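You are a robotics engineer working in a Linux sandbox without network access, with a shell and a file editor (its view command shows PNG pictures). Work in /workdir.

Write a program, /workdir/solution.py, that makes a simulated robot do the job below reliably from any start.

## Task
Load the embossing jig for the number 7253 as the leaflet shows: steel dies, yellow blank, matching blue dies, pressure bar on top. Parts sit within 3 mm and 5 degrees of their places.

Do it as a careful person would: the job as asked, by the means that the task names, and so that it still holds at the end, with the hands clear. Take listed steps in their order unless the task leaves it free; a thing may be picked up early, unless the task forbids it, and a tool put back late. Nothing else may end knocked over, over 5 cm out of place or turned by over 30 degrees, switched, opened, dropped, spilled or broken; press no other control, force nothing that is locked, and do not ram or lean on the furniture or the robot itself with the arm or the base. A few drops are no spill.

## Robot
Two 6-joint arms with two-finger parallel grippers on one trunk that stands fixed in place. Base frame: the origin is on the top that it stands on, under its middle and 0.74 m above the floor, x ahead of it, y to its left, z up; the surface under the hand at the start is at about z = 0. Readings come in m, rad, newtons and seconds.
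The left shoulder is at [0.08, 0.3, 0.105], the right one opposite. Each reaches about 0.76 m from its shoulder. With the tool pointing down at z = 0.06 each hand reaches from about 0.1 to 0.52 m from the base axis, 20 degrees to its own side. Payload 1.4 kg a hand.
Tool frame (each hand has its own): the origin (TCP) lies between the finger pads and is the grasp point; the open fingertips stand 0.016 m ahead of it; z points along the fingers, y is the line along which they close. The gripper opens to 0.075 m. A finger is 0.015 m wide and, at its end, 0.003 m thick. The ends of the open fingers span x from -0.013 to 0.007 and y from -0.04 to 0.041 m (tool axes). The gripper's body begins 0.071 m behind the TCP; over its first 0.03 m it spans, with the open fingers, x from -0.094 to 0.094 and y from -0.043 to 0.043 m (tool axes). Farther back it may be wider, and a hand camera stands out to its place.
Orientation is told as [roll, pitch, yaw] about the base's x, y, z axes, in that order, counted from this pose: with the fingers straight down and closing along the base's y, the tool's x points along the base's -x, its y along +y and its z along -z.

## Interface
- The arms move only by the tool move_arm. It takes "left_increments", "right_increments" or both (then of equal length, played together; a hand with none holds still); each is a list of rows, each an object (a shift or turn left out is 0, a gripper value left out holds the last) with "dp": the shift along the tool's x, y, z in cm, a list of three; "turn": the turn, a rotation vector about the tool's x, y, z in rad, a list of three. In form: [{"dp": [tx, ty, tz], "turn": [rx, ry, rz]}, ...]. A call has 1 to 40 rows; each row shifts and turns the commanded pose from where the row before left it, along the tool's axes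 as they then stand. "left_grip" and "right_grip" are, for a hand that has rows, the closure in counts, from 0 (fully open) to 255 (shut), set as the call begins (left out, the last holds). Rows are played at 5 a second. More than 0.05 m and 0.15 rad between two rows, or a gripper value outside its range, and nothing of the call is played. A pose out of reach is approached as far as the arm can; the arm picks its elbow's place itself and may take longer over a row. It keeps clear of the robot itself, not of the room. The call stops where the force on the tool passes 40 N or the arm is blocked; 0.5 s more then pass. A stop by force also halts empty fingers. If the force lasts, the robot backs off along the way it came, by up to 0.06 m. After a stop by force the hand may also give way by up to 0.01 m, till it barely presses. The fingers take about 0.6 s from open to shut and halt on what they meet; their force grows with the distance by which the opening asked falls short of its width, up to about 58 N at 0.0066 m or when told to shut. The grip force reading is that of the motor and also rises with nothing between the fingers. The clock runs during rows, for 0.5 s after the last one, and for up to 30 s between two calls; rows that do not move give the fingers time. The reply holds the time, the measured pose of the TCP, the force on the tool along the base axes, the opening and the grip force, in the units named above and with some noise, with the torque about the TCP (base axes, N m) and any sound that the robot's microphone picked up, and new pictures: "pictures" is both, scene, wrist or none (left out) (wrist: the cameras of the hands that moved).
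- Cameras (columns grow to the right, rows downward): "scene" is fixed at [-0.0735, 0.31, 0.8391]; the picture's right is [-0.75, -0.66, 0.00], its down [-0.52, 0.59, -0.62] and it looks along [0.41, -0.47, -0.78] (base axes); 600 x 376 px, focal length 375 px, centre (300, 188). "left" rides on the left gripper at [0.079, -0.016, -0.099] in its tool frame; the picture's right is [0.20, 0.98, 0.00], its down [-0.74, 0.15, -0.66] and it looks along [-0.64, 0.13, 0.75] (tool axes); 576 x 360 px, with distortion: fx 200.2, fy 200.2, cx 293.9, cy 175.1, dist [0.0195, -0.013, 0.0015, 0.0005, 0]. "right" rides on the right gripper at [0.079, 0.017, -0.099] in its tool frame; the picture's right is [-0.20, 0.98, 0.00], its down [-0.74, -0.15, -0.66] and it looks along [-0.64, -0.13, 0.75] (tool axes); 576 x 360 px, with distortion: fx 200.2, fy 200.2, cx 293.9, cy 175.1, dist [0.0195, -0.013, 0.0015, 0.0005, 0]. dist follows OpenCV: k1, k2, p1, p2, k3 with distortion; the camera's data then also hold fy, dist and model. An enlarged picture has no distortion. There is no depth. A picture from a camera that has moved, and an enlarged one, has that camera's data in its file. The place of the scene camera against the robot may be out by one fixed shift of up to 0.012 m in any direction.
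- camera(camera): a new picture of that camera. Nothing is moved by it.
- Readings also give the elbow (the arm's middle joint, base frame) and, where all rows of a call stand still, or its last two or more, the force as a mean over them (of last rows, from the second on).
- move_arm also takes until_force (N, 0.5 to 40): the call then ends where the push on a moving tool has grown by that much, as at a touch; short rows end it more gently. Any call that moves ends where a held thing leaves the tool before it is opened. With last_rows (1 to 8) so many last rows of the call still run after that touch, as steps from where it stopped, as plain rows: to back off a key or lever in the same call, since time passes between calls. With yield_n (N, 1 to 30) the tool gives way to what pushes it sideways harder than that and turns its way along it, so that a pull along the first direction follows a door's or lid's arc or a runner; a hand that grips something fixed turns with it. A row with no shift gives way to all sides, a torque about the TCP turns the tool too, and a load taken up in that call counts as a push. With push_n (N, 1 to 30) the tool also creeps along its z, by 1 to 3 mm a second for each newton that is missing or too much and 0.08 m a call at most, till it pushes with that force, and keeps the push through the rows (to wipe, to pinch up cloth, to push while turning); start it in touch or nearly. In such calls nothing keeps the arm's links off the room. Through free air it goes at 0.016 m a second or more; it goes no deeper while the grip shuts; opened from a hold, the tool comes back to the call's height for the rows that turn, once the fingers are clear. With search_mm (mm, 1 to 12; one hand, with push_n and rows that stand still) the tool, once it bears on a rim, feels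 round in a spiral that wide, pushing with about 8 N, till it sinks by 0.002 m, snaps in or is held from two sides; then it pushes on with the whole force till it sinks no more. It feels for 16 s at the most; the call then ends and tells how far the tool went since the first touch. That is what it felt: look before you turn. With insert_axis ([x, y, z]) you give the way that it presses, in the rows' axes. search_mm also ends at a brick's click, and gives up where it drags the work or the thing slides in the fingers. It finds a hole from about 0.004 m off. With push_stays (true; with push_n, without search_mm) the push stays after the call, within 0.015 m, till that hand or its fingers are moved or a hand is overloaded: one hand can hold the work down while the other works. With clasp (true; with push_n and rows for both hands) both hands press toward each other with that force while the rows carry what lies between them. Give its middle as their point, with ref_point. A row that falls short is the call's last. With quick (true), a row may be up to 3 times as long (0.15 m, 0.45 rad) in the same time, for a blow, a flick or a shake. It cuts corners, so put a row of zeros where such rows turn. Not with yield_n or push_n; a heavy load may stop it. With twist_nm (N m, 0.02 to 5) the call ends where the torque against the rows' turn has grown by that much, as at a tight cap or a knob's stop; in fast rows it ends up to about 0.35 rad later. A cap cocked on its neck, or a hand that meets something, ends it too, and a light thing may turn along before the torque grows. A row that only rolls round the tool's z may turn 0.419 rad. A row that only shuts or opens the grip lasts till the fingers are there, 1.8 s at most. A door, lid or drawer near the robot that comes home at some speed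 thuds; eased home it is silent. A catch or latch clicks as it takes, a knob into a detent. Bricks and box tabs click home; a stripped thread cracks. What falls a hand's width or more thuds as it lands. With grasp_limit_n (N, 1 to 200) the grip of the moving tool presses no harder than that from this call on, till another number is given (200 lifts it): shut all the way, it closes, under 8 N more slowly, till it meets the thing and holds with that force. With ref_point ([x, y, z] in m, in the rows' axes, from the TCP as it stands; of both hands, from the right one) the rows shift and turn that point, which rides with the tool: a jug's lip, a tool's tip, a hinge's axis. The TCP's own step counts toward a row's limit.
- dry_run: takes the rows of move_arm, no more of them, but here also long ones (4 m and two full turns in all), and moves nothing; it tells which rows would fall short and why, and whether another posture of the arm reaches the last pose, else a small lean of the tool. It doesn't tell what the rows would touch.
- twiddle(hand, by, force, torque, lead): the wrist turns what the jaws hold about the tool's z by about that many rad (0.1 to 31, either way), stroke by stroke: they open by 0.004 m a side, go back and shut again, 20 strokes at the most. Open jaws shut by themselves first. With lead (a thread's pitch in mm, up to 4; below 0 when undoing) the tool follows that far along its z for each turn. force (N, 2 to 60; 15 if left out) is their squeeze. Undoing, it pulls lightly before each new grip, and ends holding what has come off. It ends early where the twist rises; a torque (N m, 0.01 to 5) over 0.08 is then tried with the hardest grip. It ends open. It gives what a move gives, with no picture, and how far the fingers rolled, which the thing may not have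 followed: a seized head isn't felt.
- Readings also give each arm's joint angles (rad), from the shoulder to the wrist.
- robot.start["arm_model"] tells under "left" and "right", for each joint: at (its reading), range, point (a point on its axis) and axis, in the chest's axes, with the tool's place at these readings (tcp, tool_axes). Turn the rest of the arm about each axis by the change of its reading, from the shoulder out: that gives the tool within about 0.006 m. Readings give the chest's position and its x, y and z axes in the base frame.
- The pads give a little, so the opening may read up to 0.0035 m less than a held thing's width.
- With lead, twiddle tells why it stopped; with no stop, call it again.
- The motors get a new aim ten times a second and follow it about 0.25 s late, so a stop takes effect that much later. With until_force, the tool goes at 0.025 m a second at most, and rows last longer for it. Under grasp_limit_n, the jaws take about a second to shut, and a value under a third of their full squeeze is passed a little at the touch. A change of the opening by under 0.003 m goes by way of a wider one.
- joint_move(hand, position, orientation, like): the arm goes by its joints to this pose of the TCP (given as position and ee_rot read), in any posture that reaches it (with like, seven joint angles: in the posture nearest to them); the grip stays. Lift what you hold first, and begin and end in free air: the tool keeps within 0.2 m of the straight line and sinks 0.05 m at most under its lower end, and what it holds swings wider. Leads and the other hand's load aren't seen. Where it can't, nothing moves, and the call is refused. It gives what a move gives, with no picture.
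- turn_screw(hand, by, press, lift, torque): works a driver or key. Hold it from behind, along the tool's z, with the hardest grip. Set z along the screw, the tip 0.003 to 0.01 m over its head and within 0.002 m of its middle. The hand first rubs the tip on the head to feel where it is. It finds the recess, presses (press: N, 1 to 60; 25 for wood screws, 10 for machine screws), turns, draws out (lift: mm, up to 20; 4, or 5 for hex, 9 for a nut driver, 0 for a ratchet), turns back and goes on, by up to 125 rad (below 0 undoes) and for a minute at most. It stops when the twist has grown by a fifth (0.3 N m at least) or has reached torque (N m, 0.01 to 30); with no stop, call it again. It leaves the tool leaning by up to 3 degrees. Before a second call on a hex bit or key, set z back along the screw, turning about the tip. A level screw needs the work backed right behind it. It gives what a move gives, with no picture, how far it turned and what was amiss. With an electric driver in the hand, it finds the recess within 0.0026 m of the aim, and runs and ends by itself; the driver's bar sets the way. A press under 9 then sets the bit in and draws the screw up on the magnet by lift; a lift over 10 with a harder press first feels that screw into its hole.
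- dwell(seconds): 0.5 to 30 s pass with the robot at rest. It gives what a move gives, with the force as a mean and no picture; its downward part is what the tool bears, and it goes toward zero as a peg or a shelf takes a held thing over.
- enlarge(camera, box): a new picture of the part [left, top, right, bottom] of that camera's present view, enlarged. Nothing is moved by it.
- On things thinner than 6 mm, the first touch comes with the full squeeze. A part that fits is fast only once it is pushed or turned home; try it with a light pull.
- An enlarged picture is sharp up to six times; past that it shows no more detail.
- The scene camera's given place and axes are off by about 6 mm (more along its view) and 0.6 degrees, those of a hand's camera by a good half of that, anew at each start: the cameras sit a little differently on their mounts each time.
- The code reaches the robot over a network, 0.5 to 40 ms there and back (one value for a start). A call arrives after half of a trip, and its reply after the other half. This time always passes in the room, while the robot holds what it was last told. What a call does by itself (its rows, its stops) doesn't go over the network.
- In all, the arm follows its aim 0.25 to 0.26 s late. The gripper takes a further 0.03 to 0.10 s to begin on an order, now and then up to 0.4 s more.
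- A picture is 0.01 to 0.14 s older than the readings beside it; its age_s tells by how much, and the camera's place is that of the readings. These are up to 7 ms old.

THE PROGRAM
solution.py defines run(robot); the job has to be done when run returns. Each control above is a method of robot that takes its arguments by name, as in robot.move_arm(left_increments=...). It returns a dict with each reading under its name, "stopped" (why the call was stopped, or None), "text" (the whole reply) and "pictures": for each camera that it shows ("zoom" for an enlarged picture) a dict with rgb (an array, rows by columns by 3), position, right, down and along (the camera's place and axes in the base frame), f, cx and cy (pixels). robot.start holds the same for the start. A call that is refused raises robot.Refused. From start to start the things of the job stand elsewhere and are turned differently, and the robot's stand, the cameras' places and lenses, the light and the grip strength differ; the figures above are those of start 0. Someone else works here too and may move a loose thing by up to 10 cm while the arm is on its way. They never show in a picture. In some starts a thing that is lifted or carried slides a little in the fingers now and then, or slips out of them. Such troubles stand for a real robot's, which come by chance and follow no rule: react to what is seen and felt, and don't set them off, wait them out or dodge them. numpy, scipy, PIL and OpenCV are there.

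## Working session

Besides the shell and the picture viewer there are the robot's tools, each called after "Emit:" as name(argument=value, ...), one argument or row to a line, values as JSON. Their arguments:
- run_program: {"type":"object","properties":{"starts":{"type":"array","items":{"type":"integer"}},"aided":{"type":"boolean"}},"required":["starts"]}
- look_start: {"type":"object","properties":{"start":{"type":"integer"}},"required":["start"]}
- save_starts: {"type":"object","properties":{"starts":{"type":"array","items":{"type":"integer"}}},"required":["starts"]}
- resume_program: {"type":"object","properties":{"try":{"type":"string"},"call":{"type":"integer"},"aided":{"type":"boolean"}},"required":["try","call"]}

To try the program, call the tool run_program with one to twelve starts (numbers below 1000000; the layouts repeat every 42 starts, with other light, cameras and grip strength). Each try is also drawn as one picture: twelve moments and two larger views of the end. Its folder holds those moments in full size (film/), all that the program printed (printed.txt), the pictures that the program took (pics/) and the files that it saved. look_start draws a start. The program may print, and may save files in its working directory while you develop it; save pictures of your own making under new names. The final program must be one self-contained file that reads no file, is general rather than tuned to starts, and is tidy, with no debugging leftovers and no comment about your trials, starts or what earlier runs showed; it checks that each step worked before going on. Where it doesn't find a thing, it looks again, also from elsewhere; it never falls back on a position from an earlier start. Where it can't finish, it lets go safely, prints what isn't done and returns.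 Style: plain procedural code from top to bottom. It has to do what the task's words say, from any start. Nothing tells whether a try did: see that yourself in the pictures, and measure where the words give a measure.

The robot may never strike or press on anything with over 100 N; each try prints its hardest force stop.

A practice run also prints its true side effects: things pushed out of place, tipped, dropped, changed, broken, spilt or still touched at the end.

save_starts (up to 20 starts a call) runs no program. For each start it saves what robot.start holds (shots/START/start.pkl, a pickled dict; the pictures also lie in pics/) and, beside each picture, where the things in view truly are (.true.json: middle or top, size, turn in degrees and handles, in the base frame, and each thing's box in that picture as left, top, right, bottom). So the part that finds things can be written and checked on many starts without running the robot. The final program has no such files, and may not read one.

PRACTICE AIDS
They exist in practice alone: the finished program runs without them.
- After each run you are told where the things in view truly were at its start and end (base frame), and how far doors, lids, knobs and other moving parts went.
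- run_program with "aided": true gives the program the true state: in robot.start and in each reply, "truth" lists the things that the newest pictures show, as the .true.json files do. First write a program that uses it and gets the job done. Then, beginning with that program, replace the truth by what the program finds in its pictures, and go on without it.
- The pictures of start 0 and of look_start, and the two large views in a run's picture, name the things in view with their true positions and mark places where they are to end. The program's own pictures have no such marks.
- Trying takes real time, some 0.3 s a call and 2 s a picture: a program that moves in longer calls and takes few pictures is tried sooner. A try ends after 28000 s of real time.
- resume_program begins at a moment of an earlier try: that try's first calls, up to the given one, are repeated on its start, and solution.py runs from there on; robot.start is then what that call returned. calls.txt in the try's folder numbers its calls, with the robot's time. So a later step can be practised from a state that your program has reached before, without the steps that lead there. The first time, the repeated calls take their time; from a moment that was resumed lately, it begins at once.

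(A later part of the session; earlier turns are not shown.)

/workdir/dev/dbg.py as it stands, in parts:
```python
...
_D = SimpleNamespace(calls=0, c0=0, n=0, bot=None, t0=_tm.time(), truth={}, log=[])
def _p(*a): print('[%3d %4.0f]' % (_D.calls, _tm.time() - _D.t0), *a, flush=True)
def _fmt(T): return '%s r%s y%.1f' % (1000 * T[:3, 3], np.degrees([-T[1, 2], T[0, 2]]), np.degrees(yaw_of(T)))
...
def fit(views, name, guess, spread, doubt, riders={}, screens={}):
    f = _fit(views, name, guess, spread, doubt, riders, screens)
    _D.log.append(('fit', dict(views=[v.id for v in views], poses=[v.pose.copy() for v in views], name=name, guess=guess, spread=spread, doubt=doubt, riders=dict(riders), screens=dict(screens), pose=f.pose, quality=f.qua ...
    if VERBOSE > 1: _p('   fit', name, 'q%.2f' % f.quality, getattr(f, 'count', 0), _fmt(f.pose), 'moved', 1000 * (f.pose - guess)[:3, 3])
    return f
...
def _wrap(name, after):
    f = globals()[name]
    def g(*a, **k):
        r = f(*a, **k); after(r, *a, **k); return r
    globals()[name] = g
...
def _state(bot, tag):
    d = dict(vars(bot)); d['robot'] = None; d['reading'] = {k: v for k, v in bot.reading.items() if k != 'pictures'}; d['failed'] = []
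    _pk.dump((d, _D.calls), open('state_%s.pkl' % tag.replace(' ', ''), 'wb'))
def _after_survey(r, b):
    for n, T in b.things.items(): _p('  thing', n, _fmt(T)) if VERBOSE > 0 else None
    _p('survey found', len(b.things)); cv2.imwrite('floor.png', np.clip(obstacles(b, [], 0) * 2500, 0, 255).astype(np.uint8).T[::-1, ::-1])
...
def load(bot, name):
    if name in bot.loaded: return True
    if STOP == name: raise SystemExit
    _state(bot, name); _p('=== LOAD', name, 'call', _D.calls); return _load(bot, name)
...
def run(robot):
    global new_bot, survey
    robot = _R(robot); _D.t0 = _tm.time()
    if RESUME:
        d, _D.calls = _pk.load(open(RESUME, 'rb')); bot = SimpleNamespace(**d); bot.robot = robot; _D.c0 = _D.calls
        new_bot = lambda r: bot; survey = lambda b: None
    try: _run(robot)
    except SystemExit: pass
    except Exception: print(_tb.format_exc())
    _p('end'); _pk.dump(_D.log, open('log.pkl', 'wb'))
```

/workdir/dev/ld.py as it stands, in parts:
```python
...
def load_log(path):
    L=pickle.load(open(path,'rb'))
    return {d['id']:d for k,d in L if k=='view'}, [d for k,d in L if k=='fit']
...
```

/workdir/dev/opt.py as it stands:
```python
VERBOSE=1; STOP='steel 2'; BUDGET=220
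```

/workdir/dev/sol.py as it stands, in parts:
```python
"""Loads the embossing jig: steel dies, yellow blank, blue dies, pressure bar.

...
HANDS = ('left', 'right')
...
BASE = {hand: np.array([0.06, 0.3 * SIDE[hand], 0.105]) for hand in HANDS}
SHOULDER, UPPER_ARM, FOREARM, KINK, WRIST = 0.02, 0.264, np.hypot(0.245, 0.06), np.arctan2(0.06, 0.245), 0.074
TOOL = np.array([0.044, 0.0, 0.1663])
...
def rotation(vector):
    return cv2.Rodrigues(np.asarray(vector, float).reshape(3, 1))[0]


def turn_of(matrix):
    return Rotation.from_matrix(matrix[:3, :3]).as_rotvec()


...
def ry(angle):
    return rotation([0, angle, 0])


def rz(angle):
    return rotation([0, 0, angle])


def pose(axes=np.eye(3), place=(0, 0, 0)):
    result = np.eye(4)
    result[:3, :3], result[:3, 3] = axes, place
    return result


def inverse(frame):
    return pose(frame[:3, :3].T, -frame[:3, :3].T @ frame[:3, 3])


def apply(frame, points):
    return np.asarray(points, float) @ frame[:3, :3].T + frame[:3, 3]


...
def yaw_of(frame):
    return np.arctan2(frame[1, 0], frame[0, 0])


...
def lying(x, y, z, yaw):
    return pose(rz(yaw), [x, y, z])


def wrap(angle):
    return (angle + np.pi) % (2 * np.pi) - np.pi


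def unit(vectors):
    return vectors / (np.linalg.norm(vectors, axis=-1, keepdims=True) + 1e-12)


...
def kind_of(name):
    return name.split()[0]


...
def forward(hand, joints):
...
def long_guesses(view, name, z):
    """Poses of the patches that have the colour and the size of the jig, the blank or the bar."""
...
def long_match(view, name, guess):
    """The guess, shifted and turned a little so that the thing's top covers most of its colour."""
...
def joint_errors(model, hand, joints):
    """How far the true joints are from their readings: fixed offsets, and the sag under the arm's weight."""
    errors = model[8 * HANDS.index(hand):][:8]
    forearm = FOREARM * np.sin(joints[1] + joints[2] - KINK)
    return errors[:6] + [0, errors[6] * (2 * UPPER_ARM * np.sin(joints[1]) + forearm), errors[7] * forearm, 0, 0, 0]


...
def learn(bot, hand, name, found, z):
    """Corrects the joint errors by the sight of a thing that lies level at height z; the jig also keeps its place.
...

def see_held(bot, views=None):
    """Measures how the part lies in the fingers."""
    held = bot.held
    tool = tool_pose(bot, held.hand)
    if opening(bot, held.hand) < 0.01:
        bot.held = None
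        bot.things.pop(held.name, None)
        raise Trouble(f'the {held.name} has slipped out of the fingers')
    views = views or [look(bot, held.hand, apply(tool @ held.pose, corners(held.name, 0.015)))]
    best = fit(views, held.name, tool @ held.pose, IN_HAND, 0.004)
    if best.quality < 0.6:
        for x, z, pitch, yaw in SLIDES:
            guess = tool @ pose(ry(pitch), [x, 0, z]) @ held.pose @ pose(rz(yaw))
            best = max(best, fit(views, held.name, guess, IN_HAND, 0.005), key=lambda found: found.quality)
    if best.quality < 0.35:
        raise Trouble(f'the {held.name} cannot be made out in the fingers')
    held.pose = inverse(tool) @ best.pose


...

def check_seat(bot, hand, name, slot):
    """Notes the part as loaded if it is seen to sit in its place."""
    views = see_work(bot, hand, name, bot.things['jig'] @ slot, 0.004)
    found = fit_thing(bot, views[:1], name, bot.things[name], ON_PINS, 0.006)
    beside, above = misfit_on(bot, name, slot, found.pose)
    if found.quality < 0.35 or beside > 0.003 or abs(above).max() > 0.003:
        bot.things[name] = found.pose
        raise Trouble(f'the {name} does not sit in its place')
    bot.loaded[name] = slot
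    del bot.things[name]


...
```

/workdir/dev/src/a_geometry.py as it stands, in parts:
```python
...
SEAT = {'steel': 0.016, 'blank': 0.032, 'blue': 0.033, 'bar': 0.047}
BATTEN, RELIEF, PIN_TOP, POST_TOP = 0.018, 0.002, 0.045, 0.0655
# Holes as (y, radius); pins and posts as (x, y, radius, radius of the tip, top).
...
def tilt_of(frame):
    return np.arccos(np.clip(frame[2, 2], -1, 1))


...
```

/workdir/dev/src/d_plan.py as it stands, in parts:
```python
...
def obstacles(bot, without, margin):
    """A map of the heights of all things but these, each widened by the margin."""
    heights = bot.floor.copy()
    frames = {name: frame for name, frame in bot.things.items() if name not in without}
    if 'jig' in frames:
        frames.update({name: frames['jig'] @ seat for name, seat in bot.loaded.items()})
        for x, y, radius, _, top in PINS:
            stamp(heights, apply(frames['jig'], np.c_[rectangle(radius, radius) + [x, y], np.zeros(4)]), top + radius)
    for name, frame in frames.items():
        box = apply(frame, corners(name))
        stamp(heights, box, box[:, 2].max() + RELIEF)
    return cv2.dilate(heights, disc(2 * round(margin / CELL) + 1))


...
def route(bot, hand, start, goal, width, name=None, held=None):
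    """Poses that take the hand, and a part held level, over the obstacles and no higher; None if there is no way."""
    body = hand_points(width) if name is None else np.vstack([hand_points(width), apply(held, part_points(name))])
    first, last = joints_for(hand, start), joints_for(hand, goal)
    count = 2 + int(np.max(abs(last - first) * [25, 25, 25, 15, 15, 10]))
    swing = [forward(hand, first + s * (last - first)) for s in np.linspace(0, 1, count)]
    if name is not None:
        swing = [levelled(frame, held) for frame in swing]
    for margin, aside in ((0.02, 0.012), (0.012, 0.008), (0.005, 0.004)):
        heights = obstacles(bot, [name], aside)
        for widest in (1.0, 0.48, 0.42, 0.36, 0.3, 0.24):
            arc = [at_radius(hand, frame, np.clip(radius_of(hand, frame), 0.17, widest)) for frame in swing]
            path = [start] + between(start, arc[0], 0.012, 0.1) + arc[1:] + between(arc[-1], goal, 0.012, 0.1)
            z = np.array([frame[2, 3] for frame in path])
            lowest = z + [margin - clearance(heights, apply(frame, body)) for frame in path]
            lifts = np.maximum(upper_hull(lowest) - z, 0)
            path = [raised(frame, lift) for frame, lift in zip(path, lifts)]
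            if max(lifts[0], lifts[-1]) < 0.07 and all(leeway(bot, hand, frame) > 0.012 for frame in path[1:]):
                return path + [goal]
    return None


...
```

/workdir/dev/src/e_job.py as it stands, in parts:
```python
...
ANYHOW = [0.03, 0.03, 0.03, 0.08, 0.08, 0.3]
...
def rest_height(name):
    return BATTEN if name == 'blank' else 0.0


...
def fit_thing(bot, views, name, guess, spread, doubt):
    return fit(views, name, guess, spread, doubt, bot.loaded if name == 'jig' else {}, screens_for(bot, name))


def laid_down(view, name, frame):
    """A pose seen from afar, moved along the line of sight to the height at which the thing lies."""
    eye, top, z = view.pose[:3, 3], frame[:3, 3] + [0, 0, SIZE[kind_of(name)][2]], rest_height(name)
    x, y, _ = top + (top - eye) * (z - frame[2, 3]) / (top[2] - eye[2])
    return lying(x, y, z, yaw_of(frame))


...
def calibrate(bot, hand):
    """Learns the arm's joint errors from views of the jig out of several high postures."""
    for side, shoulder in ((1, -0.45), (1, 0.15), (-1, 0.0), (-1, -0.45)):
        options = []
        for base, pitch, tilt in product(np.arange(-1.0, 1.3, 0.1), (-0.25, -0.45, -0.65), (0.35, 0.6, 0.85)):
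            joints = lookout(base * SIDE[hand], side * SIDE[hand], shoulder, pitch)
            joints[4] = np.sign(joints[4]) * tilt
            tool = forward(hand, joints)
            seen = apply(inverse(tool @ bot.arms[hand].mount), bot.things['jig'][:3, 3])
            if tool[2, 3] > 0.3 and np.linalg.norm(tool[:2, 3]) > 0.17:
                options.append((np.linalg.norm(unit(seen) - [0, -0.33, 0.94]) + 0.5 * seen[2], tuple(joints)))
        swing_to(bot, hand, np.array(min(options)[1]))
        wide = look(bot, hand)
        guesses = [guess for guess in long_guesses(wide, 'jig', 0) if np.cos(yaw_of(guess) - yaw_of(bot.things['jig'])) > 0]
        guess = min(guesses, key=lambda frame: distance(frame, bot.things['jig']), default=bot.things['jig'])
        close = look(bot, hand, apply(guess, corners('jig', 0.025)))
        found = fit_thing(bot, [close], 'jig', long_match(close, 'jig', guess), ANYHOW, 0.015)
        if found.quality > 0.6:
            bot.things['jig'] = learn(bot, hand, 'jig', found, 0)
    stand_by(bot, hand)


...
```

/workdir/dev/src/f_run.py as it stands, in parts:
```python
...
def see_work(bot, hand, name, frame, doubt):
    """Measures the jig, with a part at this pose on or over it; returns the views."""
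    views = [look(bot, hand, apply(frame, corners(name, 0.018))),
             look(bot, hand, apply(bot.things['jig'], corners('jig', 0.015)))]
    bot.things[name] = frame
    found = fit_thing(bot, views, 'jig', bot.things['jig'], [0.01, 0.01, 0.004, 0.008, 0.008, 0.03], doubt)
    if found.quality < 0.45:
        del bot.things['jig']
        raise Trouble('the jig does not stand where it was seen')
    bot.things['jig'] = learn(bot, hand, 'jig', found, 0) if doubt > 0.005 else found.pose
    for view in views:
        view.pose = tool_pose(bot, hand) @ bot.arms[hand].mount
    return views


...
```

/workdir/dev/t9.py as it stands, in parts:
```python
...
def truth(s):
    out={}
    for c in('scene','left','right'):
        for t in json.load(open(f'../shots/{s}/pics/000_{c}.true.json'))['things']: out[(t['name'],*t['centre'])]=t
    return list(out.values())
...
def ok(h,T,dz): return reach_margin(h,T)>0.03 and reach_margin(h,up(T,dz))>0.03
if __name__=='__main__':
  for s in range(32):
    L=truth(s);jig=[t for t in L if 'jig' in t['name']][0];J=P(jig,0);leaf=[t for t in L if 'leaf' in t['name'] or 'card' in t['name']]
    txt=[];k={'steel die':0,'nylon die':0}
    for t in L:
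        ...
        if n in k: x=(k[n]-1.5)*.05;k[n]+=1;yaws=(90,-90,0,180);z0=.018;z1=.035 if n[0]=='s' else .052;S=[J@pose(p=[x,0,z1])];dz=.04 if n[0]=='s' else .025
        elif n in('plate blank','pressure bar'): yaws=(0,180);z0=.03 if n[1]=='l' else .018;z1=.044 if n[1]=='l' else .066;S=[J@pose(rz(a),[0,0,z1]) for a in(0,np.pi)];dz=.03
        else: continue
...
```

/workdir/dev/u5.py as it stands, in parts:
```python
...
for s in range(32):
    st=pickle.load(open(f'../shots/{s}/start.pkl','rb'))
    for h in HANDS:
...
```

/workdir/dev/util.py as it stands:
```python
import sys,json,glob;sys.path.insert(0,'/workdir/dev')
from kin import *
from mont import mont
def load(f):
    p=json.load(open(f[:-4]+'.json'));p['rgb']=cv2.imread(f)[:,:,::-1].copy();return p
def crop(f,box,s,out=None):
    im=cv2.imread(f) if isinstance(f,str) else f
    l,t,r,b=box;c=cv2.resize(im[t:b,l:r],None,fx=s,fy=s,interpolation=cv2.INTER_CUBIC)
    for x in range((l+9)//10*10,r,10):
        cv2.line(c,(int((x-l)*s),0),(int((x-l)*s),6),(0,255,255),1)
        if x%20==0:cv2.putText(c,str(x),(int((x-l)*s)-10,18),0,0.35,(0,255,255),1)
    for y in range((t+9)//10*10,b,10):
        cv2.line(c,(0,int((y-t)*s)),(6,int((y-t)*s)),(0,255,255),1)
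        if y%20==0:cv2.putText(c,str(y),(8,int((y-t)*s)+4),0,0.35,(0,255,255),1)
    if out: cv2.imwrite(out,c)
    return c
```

View /workdir/dev/o1.png

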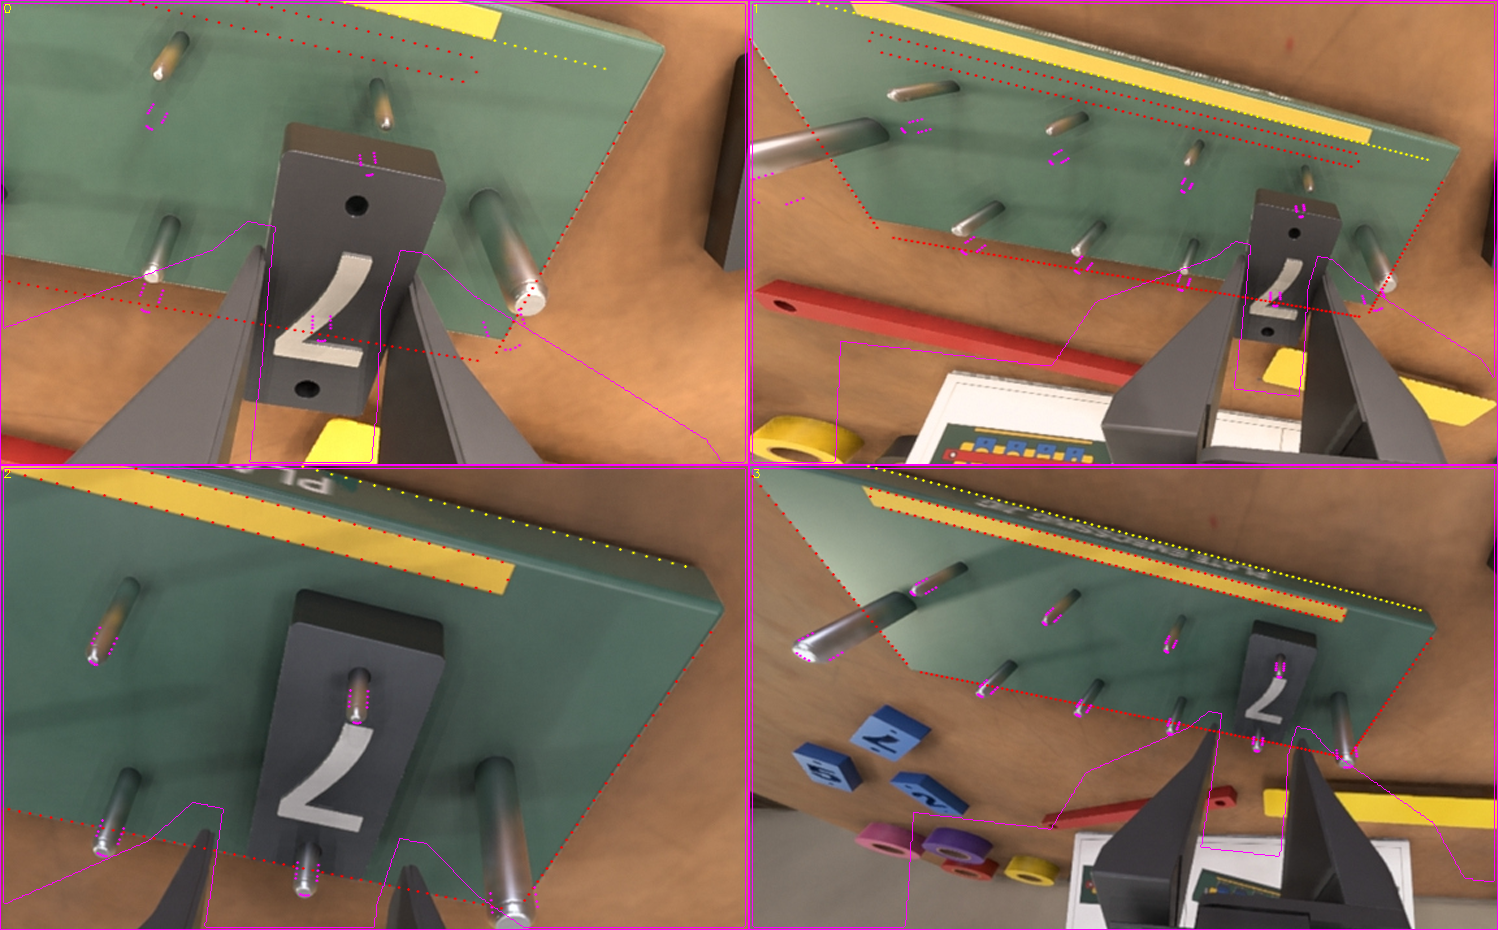

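```bash
cd /workdir/dev; cat > u8.py <<'E'
from ld import *
import sys,json
from scipy.optimize import least_squares
from t9 import truth
from ld import *
KIND = {'steel': 'steel die', 'blue': 'nylon die', 'blank': 'plate blank', 'bar': 'pressure bar', 'jig': 'embossing jig'}
def obs(run,s):
    V,F=load_log(f'../runs/{run}_start{s}/log.pkl'); T=truth(s); out=[]
    for f in F:
        d=V[f['views'][0]]
        if d['camera']=='scene' or f['quality']<0.62 or f['by'] in('see_held','check_seat'): continue
        rel=inverse(f['poses'][0])@f['pose']; mount=inverse(d['tool'])@d['pose']
        c=[t for t in T if t['name']==KIND[kind_of(f['name'])]]
        if not c: continue
        t=min(c,key=lambda t:np.linalg.norm(np.array(t['centre'])-f['pose'][:3,3]))
        if np.linalg.norm(np.array(t['centre'][:2])-f['pose'][:2,3])>0.04: continue
        yaw=np.radians(t['yaw']-(90 if f['name'] in('blank','bar') else 0)); yaw+=np.pi*round(wrap(yaw_of(f['pose'])-yaw)/np.pi)
        z={'jig':.005,'blank':.018}.get(f['name'],0)
        o=dict(id=d['id'],hand=d['camera'],q=d['q'],side=d['side'],rel=rel,mount=mount,true=lying(*t['centre'][:2],z,yaw),name=f['name'],by=f['by'])
        if out and out[-1]['id']==o['id'] and out[-1]['name']==o['name']: out.pop()
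        out.append(o)
    return out
if __name__=='__main__':
  for s in (1,2):
    O=obs('011',s)
    for h in HANDS:
        L=[o for o in O if o['hand']==h]
        def err(p,o):
            m=np.zeros(19); m[8*HANDS.index(h):][:8]=p[:8]
            X=forward(h,o['q']+joint_errors(m,h,o['q']))@o['mount']@pose(rotation(p[8:11]),p[11:14])@o['rel']
            eye=(X@inverse(o['rel']))[:3,3]
            e=X[:3,3]-o['true'][:3,3]
            if o['name']!='jig' and np.linalg.norm(o['rel'][:3,3])>0.2: u=unit(X[:3,3]-eye); e=e-u*(u@e)
            return np.r_[1000*e,np.degrees(turn_of(X[:3,:3]@o['true'][:3,:3].T))]
        def res(p): return np.r_[np.concatenate([err(p,o)*([1,1,1,3,3,2] if o['name']=='jig' else [1,1,1,.3,.3,1]) for o in L]),p/np.array([.035]*6+[.015]*2+[.005]*3+[.001]*3)]
        r=least_squares(res,np.zeros(14),loss='soft_l1',f_scale=2); print(s,h,np.degrees(r.x[:11]),1000*r.x[11:])
        for o in L: print('   ',o['id'],o['name'],o['by'][:6],np.degrees(o['q']).round(),err(r.x,o))
E
python3 u8.py | cut -c1-130
```

```text
1 left [ 0.5779 -1.5727  1.2303 -0.8486 -1.7918  2.3115  1.9827 -0.0403 -0.2487 -0.1538 -0.1579] [-0.1198 -1.8172  2.1301]
    15 jig calibr [-16. -26.  97.  83. -34.  89.] [ 1.0684 -2.0979 -3.3448 -0.3013  0.0456  0.0097]
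    18 jig calibr [-35.   8.  64.  83. -20.  90.] [ 0.5981 -0.8726 -1.2297  0.4741  0.2762  0.2575]
    22 jig calibr [-57.   0.  71.  83.  20. -90.] [ 1.1854  0.3112 -0.6342 -0.2681  1.436   0.13  ]
    25 jig calibr [-57. -26.  85.  83.  20. -91.] [ 2.7662  1.4211  2.146  -0.3939  0.8846  0.077 ]
    43 blank scan [ 69. -16.  97.  83. -35.  90.] [-4.9991  0.4275 -3.0624  0.7944  1.1651  0.3624]
    45 steel 5 identi [ 69. -16.  97.  83. -35.  90.] [-1.8642 -1.411   0.7659  0.2437  1.1688  0.2553]
    46 steel 7 identi [ 69. -16.  97.  83. -35.  90.] [-1.7728 -3.7419  1.573   0.4468  1.3797  0.176 ]
    48 steel 2 identi [ 69. -16.  97.  83. -35.  90.] [-4.6584 -2.413  -0.847   0.8735  0.8884  0.2301]
    56 steel 3 identi [ 38. -17.  97.  83. -36.  90.] [-1.9096 -0.1295  0.855   0.0823  0.8037  0.3821]
    61 bar scan [-26. -18.  97.  83. -36.  90.] [  0.2688 -11.246    6.4173   0.1607  -1.8095  -0.2461]
    62 blue 2 identi [-26. -18.  97.  83. -36.  90.] [ 1.239   0.4811  0.3955 -0.4294 -0.383   0.5122]
    63 blue 7 identi [-26. -18.  97.  83. -36.  90.] [ 0.7407  0.4809 -0.0619  0.4106 -0.0276  0.4046]
    64 blue 7 identi [-26. -18.  97.  83. -36.  90.] [ 1.2605  0.3821 -0.189  -0.6096  0.4095 -0.0794]
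    79 steel 7 identi [ -3. -15. 130.  61.  11.  61.] [-0.7207 -1.8158 -1.5297  0.5506 -0.418  -0.2149]
    81 steel 7 sight [ -6. -12. 134.  55.  11.  64.] [-0.947  -2.3894 -1.0567  0.0197 -0.2603 -0.2874]
    83 steel 7 sight [ -6. -10. 137.  49.  11.  64.] [-1.1956 -2.5509 -0.8264  0.183  -0.0725 -0.3471]
    88 jig see_wo [-41.  26.  80.  65.   5.  19.] [-0.8093 -1.4893  0.278  -0.0741  0.4103 -0.0593]
    93 jig see_wo [-41.  26.  83.  63.   4.  19.] [ 0.4197 -0.8975  0.4585 -0.1518  0.5116  0.073 ]
    100 jig see_wo [-41.  26.  83.  62.   4.  19.] [ 0.8887 -0.4666  0.6254 -0.1738  0.6012  0.1042]
    104 jig see_wo [-40.  26.  83.  62.   4.  19.] [ 1.538  -0.1974  0.3289 -0.2213  0.5175  0.2858]
    110 jig see_wo [-40.  26.  83.  62.   4.  19.] [ 0.6893 -0.2699  0.5075 -0.188   0.5255  0.0885]
    113 jig see_wo [-40.  26.  85.  60.   4.  19.] [ 0.4328 -0.8302  0.2106 -0.0916  0.5291  0.1084]
    119 jig see_wo [-40.  24.  84.  61.   3.  19.] [ 0.5691 -0.6342  0.4622 -0.2247  0.5776  0.197 ]
1 right [ 0.5478 -0.2308  0.2673 -0.9441  0.314   0.9771  0.2348 -0.222  -0.4556  0.127  -0.1179] [0.9211 0.2317 0.4   ]
    29 jig calibr [  6. -25.  97.  83.  34. -90.] [ 0.6212  0.423  -2.339   0.7017  0.2044  0.6796]
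    32 jig calibr [ 28.   8.  63.  83.  21. -90.] [ 1.1957  1.4211 -0.8407  1.0705  1.5293  0.7047]
    36 jig calibr [ 57.   0.  71.  83. -20.  90.] [-0.2695 -0.2911  2.8325  0.4483  1.1074  0.4678]
    39 jig calibr [ 57. -26.  85.  82. -20.  91.] [ 0.5491 -1.4052  1.548   0.1549  0.5552  0.3594]
    68 blue 5 identi [-69. -17.  97.  83.  35. -90.] [-0.9849  0.1769 -0.3982 -0.7033  0.3604  0.1406]
    69 blue 3 identi [-69. -17.  97.  83.  35. -90.] [-0.3545  0.3688  0.1457 -0.6225  1.1397  0.4822]
2 left [-0.9001  1.3232 -1.5317  1.2457  2.9272 -2.5204  0.3231  0.1936 -0.1037 -0.0848 -0.106 ] [ 0.4026 -2.1855  4.987 ]
    22 jig scan [  5. -17.  97.  83. -36.  90.] [-0.5466 18.5451  0.8258 -0.8093  1.2482  0.1202]
    25 jig calibr [-34. -26.  85.  83. -21.  90.] [-2.2748 -0.0519  0.6352 -0.8451  1.7017  0.0505]
    28 jig calibr [-29.   9.  63.  83. -19.  91.] [-0.409   0.4942 -1.3368 -0.5131  1.5981  0.5934]
    32 jig calibr [-57.   0.  71.  83.  20. -90.] [ 0.1231 -0.9892 -2.3547 -0.9539  3.0332  0.8118]
    35 jig calibr [-57. -26.  85.  83.  19. -91.] [ 0.8654  2.8028  1.8729 -0.2442  2.0387  0.7995]
    53 steel 5 identi [ 69. -17.  97.  83. -35.  90.] [ 1.0291  6.0814 -3.8272 -0.3564  1.0364  0.9655]
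    54 steel 3 identi [ 69. -17.  97.  83. -35.  90.] [-0.0381  3.2597 -2.2051 -0.1819  1.0427  0.2917]
    55 steel 2 identi [ 69. -17.  97.  83. -35.  90.] [ 0.5186  6.8354 -2.9535 -0.2066  0.9803  0.8493]
    61 blank scan [ 37. -17.  97.  83. -36.  90.] [-0.4758  5.0916 -2.0929 -0.0616  1.4743  0.4901]
    62 blue 3 identi [ 37. -17.  97.  83. -36.  90.] [-0.6249  0.219  -0.0344 -0.3996  1.5734  0.2955]
    66 steel 7 identi [ 37. -17.  97.  83. -36.  90.] [-0.5253  1.0869 -0.5966 -1.1481  1.2653  0.4849]
    69 blue 7 identi [  6. -17.  97.  83. -36.  90.] [-2.4315 -1.4167  1.8931 -0.368   0.525   0.3567]
    72 bar scan [-25. -17.  97.  83. -36.  90.] [-4.1877 -2.6115 -1.6748 -0.6962 -0.571   0.8659]
    87 steel 7 identi [-46.   5. 111.  63.  -3.  73.] [-0.851   0.0778  2.2916 -0.6487  1.3731  0.7207]
    89 steel 7 sight [-50.   9. 113.  58.  -3.  76.] [-1.6514 -0.7656  2.811  -0.6994  1.8372  0.7664]
    91 steel 7 sight [-50.  11. 116.  54.  -3.  77.] [-1.6705 -0.9168  2.5293 -0.6379  1.8387  0.8488]
2 right [-0.9522 -0.2985  0.8014  0.5273  0.8297  0.2616 -0.625   0.1369  0.4473  0.0663  0.0967] [-0.2003 -0.7214  0.7527]
    39 jig calibr [  6. -25.  97.  83.  34. -90.] [-2.0678  2.0444  0.632   0.4771  0.1266 -0.062 ]
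    42 jig calibr [ 29.   8.  63.  83.  21. -90.] [-1.9588  1.8639 -0.3386 -0.1408 -0.1196 -0.0834]
    46 jig calibr [ 57.   0.  71.  84. -20.  89.] [-0.4608  0.0324 -0.2235  1.0285  2.5107 -0.1056]
    49 jig calibr [ 57. -25.  84.  83. -20.  90.] [ 1.105  -0.5755  0.1369  0.1424  0.2501 -0.4232]
    76 blue 5 identi [-69. -17.  97.  83.  35. -90.] [-5.8944 -2.9024 -0.2586 -1.085  -0.92   -0.4044]
    77 blue 2 identi [-69. -17.  97.  83.  35. -90.] [-4.6606 -2.955  -0.7626  0.3581 -0.3017 -0.4823]
```

```bash
cd /workdir/dev; cat > u9.py <<'E'
from u8 import *
np.set_printoptions(precision=1, suppress=True, linewidth=170)
def torques(h,q):
    T=forward(h,q); com=apply(T,[0.0,0,-0.10]); Rb=rz(q[0]); out=[]
    wrist=T[:3,3]-T[:3,:3]@TOOL; pitch=q[1]+q[2]+q[3]-np.pi
    p3=wrist+Rb@ry(pitch)@[0,0,WRIST]
    ax3=Rb[:,1]; ax4=(Rb@ry(pitch))[:,0]; ax5=-T[:3,2]
    g=np.array([0,0,-1.])
    cam=apply(T,[0.079,0,-0.099])
    return np.array([np.cross(com-p3,g)@ax3,np.cross(com-wrist,g)@ax4,np.cross(cam-T[:3,3],g)@ax5])
EXT={'none':[], 'wrist sag':[0,1,2],'wrist play':[3,4,5],'base tilt':[6,7],'side':[8,9,10,11,12,13],'scale':[14,15,16,17,18,19],'sag+play':[0,1,2,3,4,5],'sag+scale':[0,1,2,14,15,16,17,18,19]}
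def run(O,h,use,show=False):
    L=[o for o in O if o['hand']==h and not (o['name']=='jig' and o['by']=='scan') and o['name']!='bar']
    for o in L: o['tq']=torques(h,o['q'])
    def err(p,o):
        m=np.zeros(19); m[8*HANDS.index(h):][:8]=p[:8]; x=np.zeros(20); x[use]=p[14:]
        q=o['q']+joint_errors(m,h,o['q']); q[3:]+=x[:3]*o['tq']*10+x[3:6]*np.tanh(o['tq']/0.005); q+=x[8:14]*o['side']+x[14:20]*(o['q']-[0,0,1.6,1.2,0,0])
        X=pose(np.eye(3),BASE[h])@pose(rotation([x[6],x[7],0]))@pose(np.eye(3),-BASE[h])@forward(h,q)@o['mount']@pose(rotation(p[8:11]),p[11:14])@o['rel']
        eye=(X@inverse(o['rel']))[:3,3]; e=X[:3,3]-o['true'][:3,3]
        if o['name']!='jig' and np.linalg.norm(o['rel'][:3,3])>0.2: u=unit(X[:3,3]-eye); e=e-u*(u@e)
        return np.r_[1000*e,np.degrees(turn_of(X[:3,:3]@o['true'][:3,:3].T))]
    def res(p): return np.r_[np.concatenate([err(p,o)*([1,1,1,3,3,2] if o['name']=='jig' else [1,1,1,.3,.3,1]) for o in L]),p/np.array([.035]*6+[.015]*2+[.005]*3+[.001]*3+[.02]*len(use))]
    r=least_squares(res,np.zeros(14+len(use)),loss='soft_l1',f_scale=2)
    return r.cost,np.degrees(r.x[14:])
if __name__=='__main__':
  for s in (1,2):
    O=obs('011',s)
    for h in HANDS:
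        print(s,h)
        for k,use in EXT.items():
            c,x=run(O,h,use); print('    %-10s %.0f'%(k,c),x)
E
python3 u9.py
```

```text
1 left
    none       88 []
    wrist sag  83 [-0.2 -0.3 -1.4]
    wrist play 72 [ 0.2  0.6 -0.5]
    base tilt  53 [ 0.8 -0.4]
    side       77 [ 0.1 -0.1  0.   0.   0.1  0.3]
    scale      53 [ 0.4  0.8 -0.3 -0.3  1.1  0.3]
    sag+play   66 [ 0.5 -1.1  0.1 -0.2  0.8 -0.4]
    sag+scale  52 [-0.   0.6  0.5  0.4  0.8 -0.2  0.1  1.5  0.4]
1 right
    none       32 []
    wrist sag  32 [0.4 0.5 0.2]
    wrist play 31 [-0.2  0.6 -0. ]
    base tilt  21 [-0.7 -0.6]
    side       15 [ 0.1 -0.3  0.5  0.4  0.4  0.1]
    scale      30 [-0.1 -0.5 -0.9 -0.1  0.1  0. ]
    sag+play   30 [ 0.5 -0.9  0.3 -0.2  1.  -0.1]
    sag+scale  29 [ 0.2  0.9  0.5 -0.1 -0.5 -1.  -0.1  0.7  0.1]
2 left
    none       128 []
    wrist sag  118 [-0.4 -2.  -1.4]
    wrist play 114 [ 0.4  0.5 -1.1]
    base tilt  46 [ 0.1 -2.5]
    side       90 [-0.4  0.5  0.1  0.1  0.3  0.3]
    scale      88 [-0.7  0.2  0.   1.5  1.5  0.9]
    sag+play   90 [-0.5 -4.6  1.4  0.7  2.8 -1.4]
    sag+scale  84 [ 0.5  1.3  2.6 -0.8  0.2  0.1  0.7  2.1  1.4]
2 right
    none       48 []
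    wrist sag  44 [-0.7 -1.1 -0.7]
    wrist play 45 [ 0.  -0.2 -0.6]
    base tilt  29 [-0.2 -1.8]
    side       27 [-0.7  0.   0.  -0.   0.1  0.5]
    scale      29 [-1.  -0.8 -0.9 -0.1  0.3  0.6]
    sag+play   38 [-0.2 -3.9  1.1  0.   1.9 -1. ]
    sag+scale  27 [ 0.8 -0.2  1.1 -1.1 -0.6 -0.7 -0.1  0.1  0.9]
```

```bash
cd /workdir/dev; python3 - <<'E'
import pickle
for s in (1,2,3):
    st=pickle.load(open(f'../shots/{s}/start.pkl','rb')); print([ (k,st[k]) for k in st if 'chest' in k])
def sub(p,*pairs):
    s=open(p).read()
    for a,b in zip(pairs[::2],pairs[1::2]):
        assert a in s,(p,a)
        s=s.replace(a,b)
    open(p,'w').write(s)
open('ed.py','w').write('''def sub(p,*pairs):
    s=open('/workdir/dev/'+p).read()
    for a,b in zip(pairs[::2],pairs[1::2]):
        assert a in s,(p,a)
        s=s.replace(a,b)
    open('/workdir/dev/'+p,'w').write(s)
def cut(p,a,b,new):
    s=open('/workdir/dev/'+p).read(); i=s.index(a); j=s.index(b,i) if b else len(s)
    open('/workdir/dev/'+p,'w').write(s[:i]+new+s[j:])
''')
sub('src/a_geometry.py',"BATTEN, RELIEF, PIN_TOP, POST_TOP = 0.018, 0.002, 0.045, 0.0655","FEET, BATTEN, RELIEF, PIN_TOP, POST_TOP = 0.005, 0.018, 0.002, 0.045, 0.0655")
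sub('src/e_job.py',"return BATTEN if name == 'blank' else 0.0","return {'jig': FEET, 'blank': BATTEN}.get(name, 0.0)",
 "long_guesses(wide, 'jig', 0)","long_guesses(wide, 'jig', FEET)","learn(bot, hand, 'jig', found, 0)","learn(bot, hand, 'jig', found, FEET)",
 "def laid_down(",'''def fit_around(bot, views, name, guess, spread, doubt, rings=2):
    """Fits from the guess and, as long as the fit is poor, from places ever farther round it."""
    fits = []
    for x, y in sorted(product(range(-rings, rings + 1), repeat=2), key=np.linalg.norm):
        fits.append(fit_thing(bot, views, name, guess @ pose(place=[x * doubt, y * doubt, 0]), spread, doubt))
        if fits[-1].quality > 0.62:
            break
    return max(fits, key=lambda found: found.quality)


def laid_down(''',"found = fit_thing(bot, [close], 'jig', long_match(close, 'jig', guess), ANYHOW, 0.015)","found = fit_around(bot, [close], 'jig', long_match(close, 'jig', guess), ANYHOW, 0.012, 1)")
sub('src/f_run.py',"learn(bot, hand, 'jig', found, 0)","learn(bot, hand, 'jig', found, FEET)",
 "found = fit_thing(bot, views, 'jig', bot.things['jig'], [0.01, 0.01, 0.004, 0.008, 0.008, 0.03], doubt)","found = fit_around(bot, views, 'jig', bot.things['jig'], [0.015, 0.015, 0.006, 0.02, 0.02, 0.04], doubt)")
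sub('src/d_plan.py',"np.zeros(4)]), top + radius)","np.zeros(4)]), FEET + top)","    if name is not None:\n        swing","    if name is not None and tilt_of(goal @ held) < 0.1:\n        swing")
sub('dbg.py',"def _p(*a): print('[%3d %4.0f]' % (_D.calls, _tm.time() - _D.t0), *a, flush=True)",
 "_print = print\ndef _p(*a):\n    with open('dbg.txt', 'a') as f: _print('[%3d %4.0f]' % (_D.calls, _tm.time() - _D.t0), *a, file=f)\ndef print(*a): _p('!!', *a); _print('[%d]' % _D.calls, *a)",
 "    _p('end');","    _p('end'); _state(_D.bot, 'end');",
 "def _after_survey(r, b):\n","_wrap('new_bot', lambda r, x: setattr(_D, 'bot', r))\ndef _after_survey(r, b):\n",
 "bot.robot = robot; _D.c0","bot.robot = robot; _D.bot = bot; _D.c0",
 "by=_sys._getframe(2).f_code.co_name if _sys._getframe(1).f_code.co_name == 'fit_thing' else _sys._getframe(1).f_code.co_name","by=[n for n in (_sys._getframe(i).f_code.co_name for i in (1, 2, 3, 4)) if n not in ('fit_thing', 'fit_around', '<listcomp>')][0], error=getattr(f, 'error', None)")
E
echo "VERBOSE=1; STOP=None; BUDGET=700" > opt.py; ./build.sh dbg.py opt.py; python3 -c "import sol"
```

```text
[('chest position', [0.0, 0.0003, 0.1051]), ('chest axes', [[1.0, 0.0, 0.0], [0.0, 1.0, 0.0], [0.0, 0.0, 1.0]])]
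[('chest position', [0.0002, 0.0001, 0.1051]), ('chest axes', [[1.0, 0.0, 0.0], [0.0, 1.0, 0.0], [0.0, 0.0, 1.0]])]
[('chest position', [-0.0002, 0.0001, 0.105]), ('chest axes', [[1.0, 0.0, 0.0], [0.0, 1.0, 0.0], [0.0, 0.0, 1.0]])]
```

Emit:
run_program(
  starts=[1,2,3,6],
  aided=true,
)

```text
start 1: the program ran to its end; ended at 347 s after 253 calls; force stops 0; side effects: none; picture: runs/012_start1/film.png
truly, at the start (base frame, m): embossing jig middle [0.324, -0.024, 0.036], turned -109.0 degrees; plate blank middle [0.491, 0.138, 0.019], turned -95.0 degrees; pressure bar middle [0.517, -0.129, 0.007], turned 104.0 degrees; steel die middle [0.263, 0.272, 0.008], turned -29.0 degrees; steel die middle [0.424, 0.293, 0.008], turned -112.0 degrees; steel die middle [0.292, 0.183, 0.008], turned 178.0 degrees; steel die middle [0.138, 0.006, 0.008], turned 43.0 degrees; nylon die middle [0.391, -0.295, 0.007], turned -157.0 degrees; nylon die middle [0.486, -0.36, 0.007], turned 80.0 degrees; nylon die middle [0.436, -0.434, 0.007], turned 43.0 degrees; nylon die middle [0.232, -0.304, 0.007], turned -97.0 degrees; wooden batten middle [0.491, 0.138, 0.009], turned -95.0 degrees; reflective tape roll middle [0.61, 0.43, 0.013], turned -180.0 degrees; reflective tape roll middle [0.62, -0.46, 0.013], turned 180.0 degrees; reflective tape roll middle [0.71, 0.38, 0.013], turned 180.0 degrees; reflective tape roll middle [0.62, 0.55, 0.013], turned -180.0 degrees
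truly, at the end (base frame, m): embossing jig middle [0.324, -0.024, 0.036], turned -109.0 degrees; plate blank middle [0.491, 0.138, 0.019], turned -95.0 degrees; pressure bar middle [0.517, -0.129, 0.007], turned 104.0 degrees; steel die middle [0.348, 0.047, 0.029], turned -109.0 degrees; steel die middle [0.332, -0.001, 0.029], turned -109.0 degrees; steel die middle [0.316, -0.048, 0.029], turned -108.0 degrees; steel die middle [0.3, -0.095, 0.029], turned -109.0 degrees; nylon die middle [0.391, -0.295, 0.007], turned -157.0 degrees; nylon die middle [0.486, -0.36, 0.007], turned 80.0 degrees; nylon die middle [0.436, -0.434, 0.007], turned 43.0 degrees; nylon die middle [0.232, -0.304, 0.007], turned -97.0 degrees; printing screen middle [0.405, 0.69, 0.01], turned -87.0 degrees
[220] blank: the blank has been moved.
[223] blank: the blank has been moved.
[227] blank: the blank has been moved.
[230] blank: the blank has been moved.
[233] blank: the blank has been moved.
[237] blank: the blank has been moved.
[240] blank: the blank has been moved.
[243] blank: the blank has been moved.
[247] blank: the blank has been moved.
[250] blank: the blank has been moved.
[253] Not done: blank, blue 7, blue 2, blue 5, blue 3, bar.

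start 2: the program ran to its end; ended at 751 s after 628 calls; force stops 0; side effects: none; picture: runs/012_start2/film.png
truly, at the start (base frame, m): embossing jig middle [0.345, -0.03, 0.036], turned -90.0 degrees; plate blank middle [0.488, 0.168, 0.019], turned -99.0 degrees; pressure bar middle [0.506, -0.163, 0.007], turned 79.0 degrees; steel die middle [0.214, 0.048, 0.008], turned -68.0 degrees; steel die middle [0.294, 0.262, 0.008], turned 113.0 degrees; steel die middle [0.318, 0.177, 0.008], turned 118.0 degrees; steel die middle [0.174, 0.17, 0.008], turned 170.0 degrees; nylon die middle [0.121, -0.067, 0.007], turned -36.0 degrees; nylon die middle [0.257, -0.323, 0.007], turned 179.0 degrees; nylon die middle [0.293, -0.459, 0.007], turned 149.0 degrees; nylon die middle [0.214, -0.018, 0.007], turned 94.0 degrees; wooden batten middle [0.488, 0.168, 0.009], turned -99.0 degrees; reflective tape roll middle [0.61, 0.43, 0.013], turned -180.0 degrees; reflective tape roll middle [0.62, -0.46, 0.013], turned 180.0 degrees; reflective tape roll middle [0.71, 0.38, 0.013], turned 180.0 degrees; reflective tape roll middle [0.62, 0.55, 0.013], turned -180.0 degrees
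truly, at the end (base frame, m): embossing jig middle [0.345, -0.03, 0.036], turned -90.0 degrees; plate blank middle [0.488, 0.168, 0.019], turned -99.0 degrees; pressure bar middle [0.506, -0.163, 0.007], turned 79.0 degrees; steel die middle [0.345, 0.045, 0.029], turned -90.0 degrees; steel die middle [0.345, -0.005, 0.029], turned -90.0 degrees; steel die middle [0.345, -0.055, 0.029], turned -90.0 degrees; nylon die middle [0.121, -0.067, 0.007], turned -36.0 degrees; nylon die middle [0.257, -0.323, 0.007], turned 179.0 degrees; nylon die middle [0.293, -0.459, 0.007], turned 149.0 degrees; nylon die middle [0.214, -0.018, 0.007], turned 94.0 degrees; printing screen middle [0.405, 0.69, 0.01], turned -87.0 degrees
[121] steel 2: the steel 2 does not lie where it was seen.
[224] steel 2: the steel 2 does not find its pins.
[281] steel 2: the steel 2 does not find its pins.
[338] steel 2: the steel 2 does not find its pins.
[387] steel 2: the steel 2 does not find its pins.
[426] steel 2: the steel 2 does not find its pins.
[590] blank: the blank has been moved.
[593] blank: the blank has been moved.
[597] blank: the blank has been moved.
[601] blank: the blank has been moved.
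[605] blank: the blank has been moved.
[609] blank: the blank has been moved.
[613] blank: the blank has been moved.
[617] blank: the blank has been moved.
[621] blank: the blank has been moved.
[625] blank: the blank has been moved.
[628] Not done: blank, blue 7, blue 2, blue 5, blue 3, bar.

start 3: the program ran to its end; ended at 840 s after 701 calls; force stops 0; side effects: np bar is still touched; picture: runs/012_start3/film.png
truly, at the start (base frame, m): embossing jig middle [0.249, -0.062, 0.036], turned -15.0 degrees; plate blank middle [0.453, 0.164, 0.019], turned -97.0 degrees; pressure bar middle [0.448, -0.16, 0.007], turned -89.0 degrees; steel die middle [0.192, 0.083, 0.008], turned -52.0 degrees; steel die middle [0.357, 0.18, 0.008], turned -15.0 degrees; steel die middle [0.297, 0.29, 0.008], turned 21.0 degrees; nylon die middle [0.493, -0.155, 0.007], turned -175.0 degrees; nylon die middle [0.268, -0.263, 0.007], turned 142.0 degrees; nylon die middle [0.171, -0.211, 0.007], turned 38.0 degrees; nylon die middle [0.352, -0.378, 0.007], turned -60.0 degrees; reflective tape roll middle [0.57, -0.41, 0.013], turned 180.0 degrees; reflective tape roll middle [0.56, 0.48, 0.013], turned -180.0 degrees; reflective tape roll middle [0.56, -0.52, 0.013], turned 180.0 degrees; reflective tape roll middle [0.67, -0.36, 0.013], turned 180.0 degrees; reflective tape roll middle [0.66, 0.43, 0.013], turned 180.0 degrees; reflective tape roll middle [0.69, -0.255, 0.013], turned 180.0 degrees
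truly, at the end (base frame, m): embossing jig middle [0.249, -0.062, 0.036], turned -15.0 degrees; plate blank middle [0.25, -0.062, 0.037], turned -15.0 degrees; pressure bar middle [0.253, -0.063, 0.08], turned 165.0 degrees; steel die middle [0.177, -0.043, 0.029], turned -15.0 degrees; steel die middle [0.225, -0.055, 0.029], turned -15.0 degrees; steel die middle [0.273, -0.068, 0.029], turned -16.0 degrees; steel die middle [0.322, -0.081, 0.029], turned -15.0 degrees; nylon die middle [0.177, -0.042, 0.045], turned -15.0 degrees; nylon die middle [0.225, -0.056, 0.045], turned -16.0 degrees; nylon die middle [0.273, -0.069, 0.045], turned -15.0 degrees; nylon die middle [0.321, -0.082, 0.045], turned -15.0 degrees; wooden batten middle [0.453, 0.164, 0.009], turned -97.0 degrees; printing screen middle [0.355, 0.74, 0.01], turned -87.0 degrees; embossing leaflet middle [0.629, 0.02, 0.133], turned -90.0 degrees; reflective tape roll middle [0.56, 0.48, 0.013], turned -180.0 degrees; reflective tape roll middle [0.57, 0.6, 0.013], turned -180.0 degrees
[145] steel 7: the steel 7 does not find its pins.
[249] steel 5: the steel 5 does not lie where it was seen.

start 6: the program ran to its end; ended at 817 s after 701 calls; force stops 0; side effects: np bar is still touched; picture: runs/012_start6/film.png
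truly, at the start (base frame, m): embossing jig middle [0.271, -0.083, 0.036], turned 154.0 degrees; plate blank middle [0.487, 0.033, 0.019], turned -92.0 degrees; pressure bar middle [0.512, -0.273, 0.007], turned -85.0 degrees; steel die middle [0.152, 0.178, 0.008], turned 163.0 degrees; steel die middle [0.347, 0.089, 0.008], turned -175.0 degrees; steel die middle [0.141, 0.089, 0.008], turned 46.0 degrees; steel die middle [0.298, 0.28, 0.008], turned 104.0 degrees; nylon die middle [0.204, -0.464, 0.007], turned 49.0 degrees; nylon die middle [0.349, -0.34, 0.007], turned -156.0 degrees; nylon die middle [0.421, -0.477, 0.007], turned -93.0 degrees; nylon die middle [0.259, -0.358, 0.007], turned 101.0 degrees; reflective tape roll middle [0.61, 0.33, 0.013], turned -180.0 degrees; reflective tape roll middle [0.62, 0.45, 0.013], turned -180.0 degrees; wooden batten middle [0.487, 0.033, 0.009], turned -92.0 degrees; printing screen middle [0.405, 0.59, 0.01], turned -87.0 degrees; embossing leaflet middle [0.674, -0.108, 0.133], turned -92.0 degrees
truly, at the end (base frame, m): embossing jig middle [0.271, -0.083, 0.036], turned 154.0 degrees; plate blank middle [0.272, -0.084, 0.037], turned 154.0 degrees; pressure bar middle [0.278, -0.087, 0.079], turned 154.0 degrees; steel die middle [0.338, -0.116, 0.029], turned 154.0 degrees; steel die middle [0.294, -0.094, 0.029], turned 154.0 degrees; steel die middle [0.249, -0.072, 0.029], turned 154.0 degrees; steel die middle [0.203, -0.05, 0.029], turned 154.0 degrees; nylon die middle [0.338, -0.116, 0.045], turned 154.0 degrees; nylon die middle [0.293, -0.094, 0.045], turned 154.0 degrees; nylon die middle [0.248, -0.072, 0.045], turned 154.0 degrees; nylon die middle [0.204, -0.05, 0.045], turned 154.0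 degrees; wooden batten middle [0.487, 0.033, 0.009], turned -92.0 degrees; printing screen middle [0.405, 0.59, 0.01], turned -87.0 degrees; embossing leaflet middle [0.674, -0.108, 0.133], turned -92.0 degrees
[423] blank: the blank does not find its pins.
[436] blank: the left arm has not got to its goal.
[441] blank: the blank has been moved.
[676] bar: the bar does not find its pins.
```

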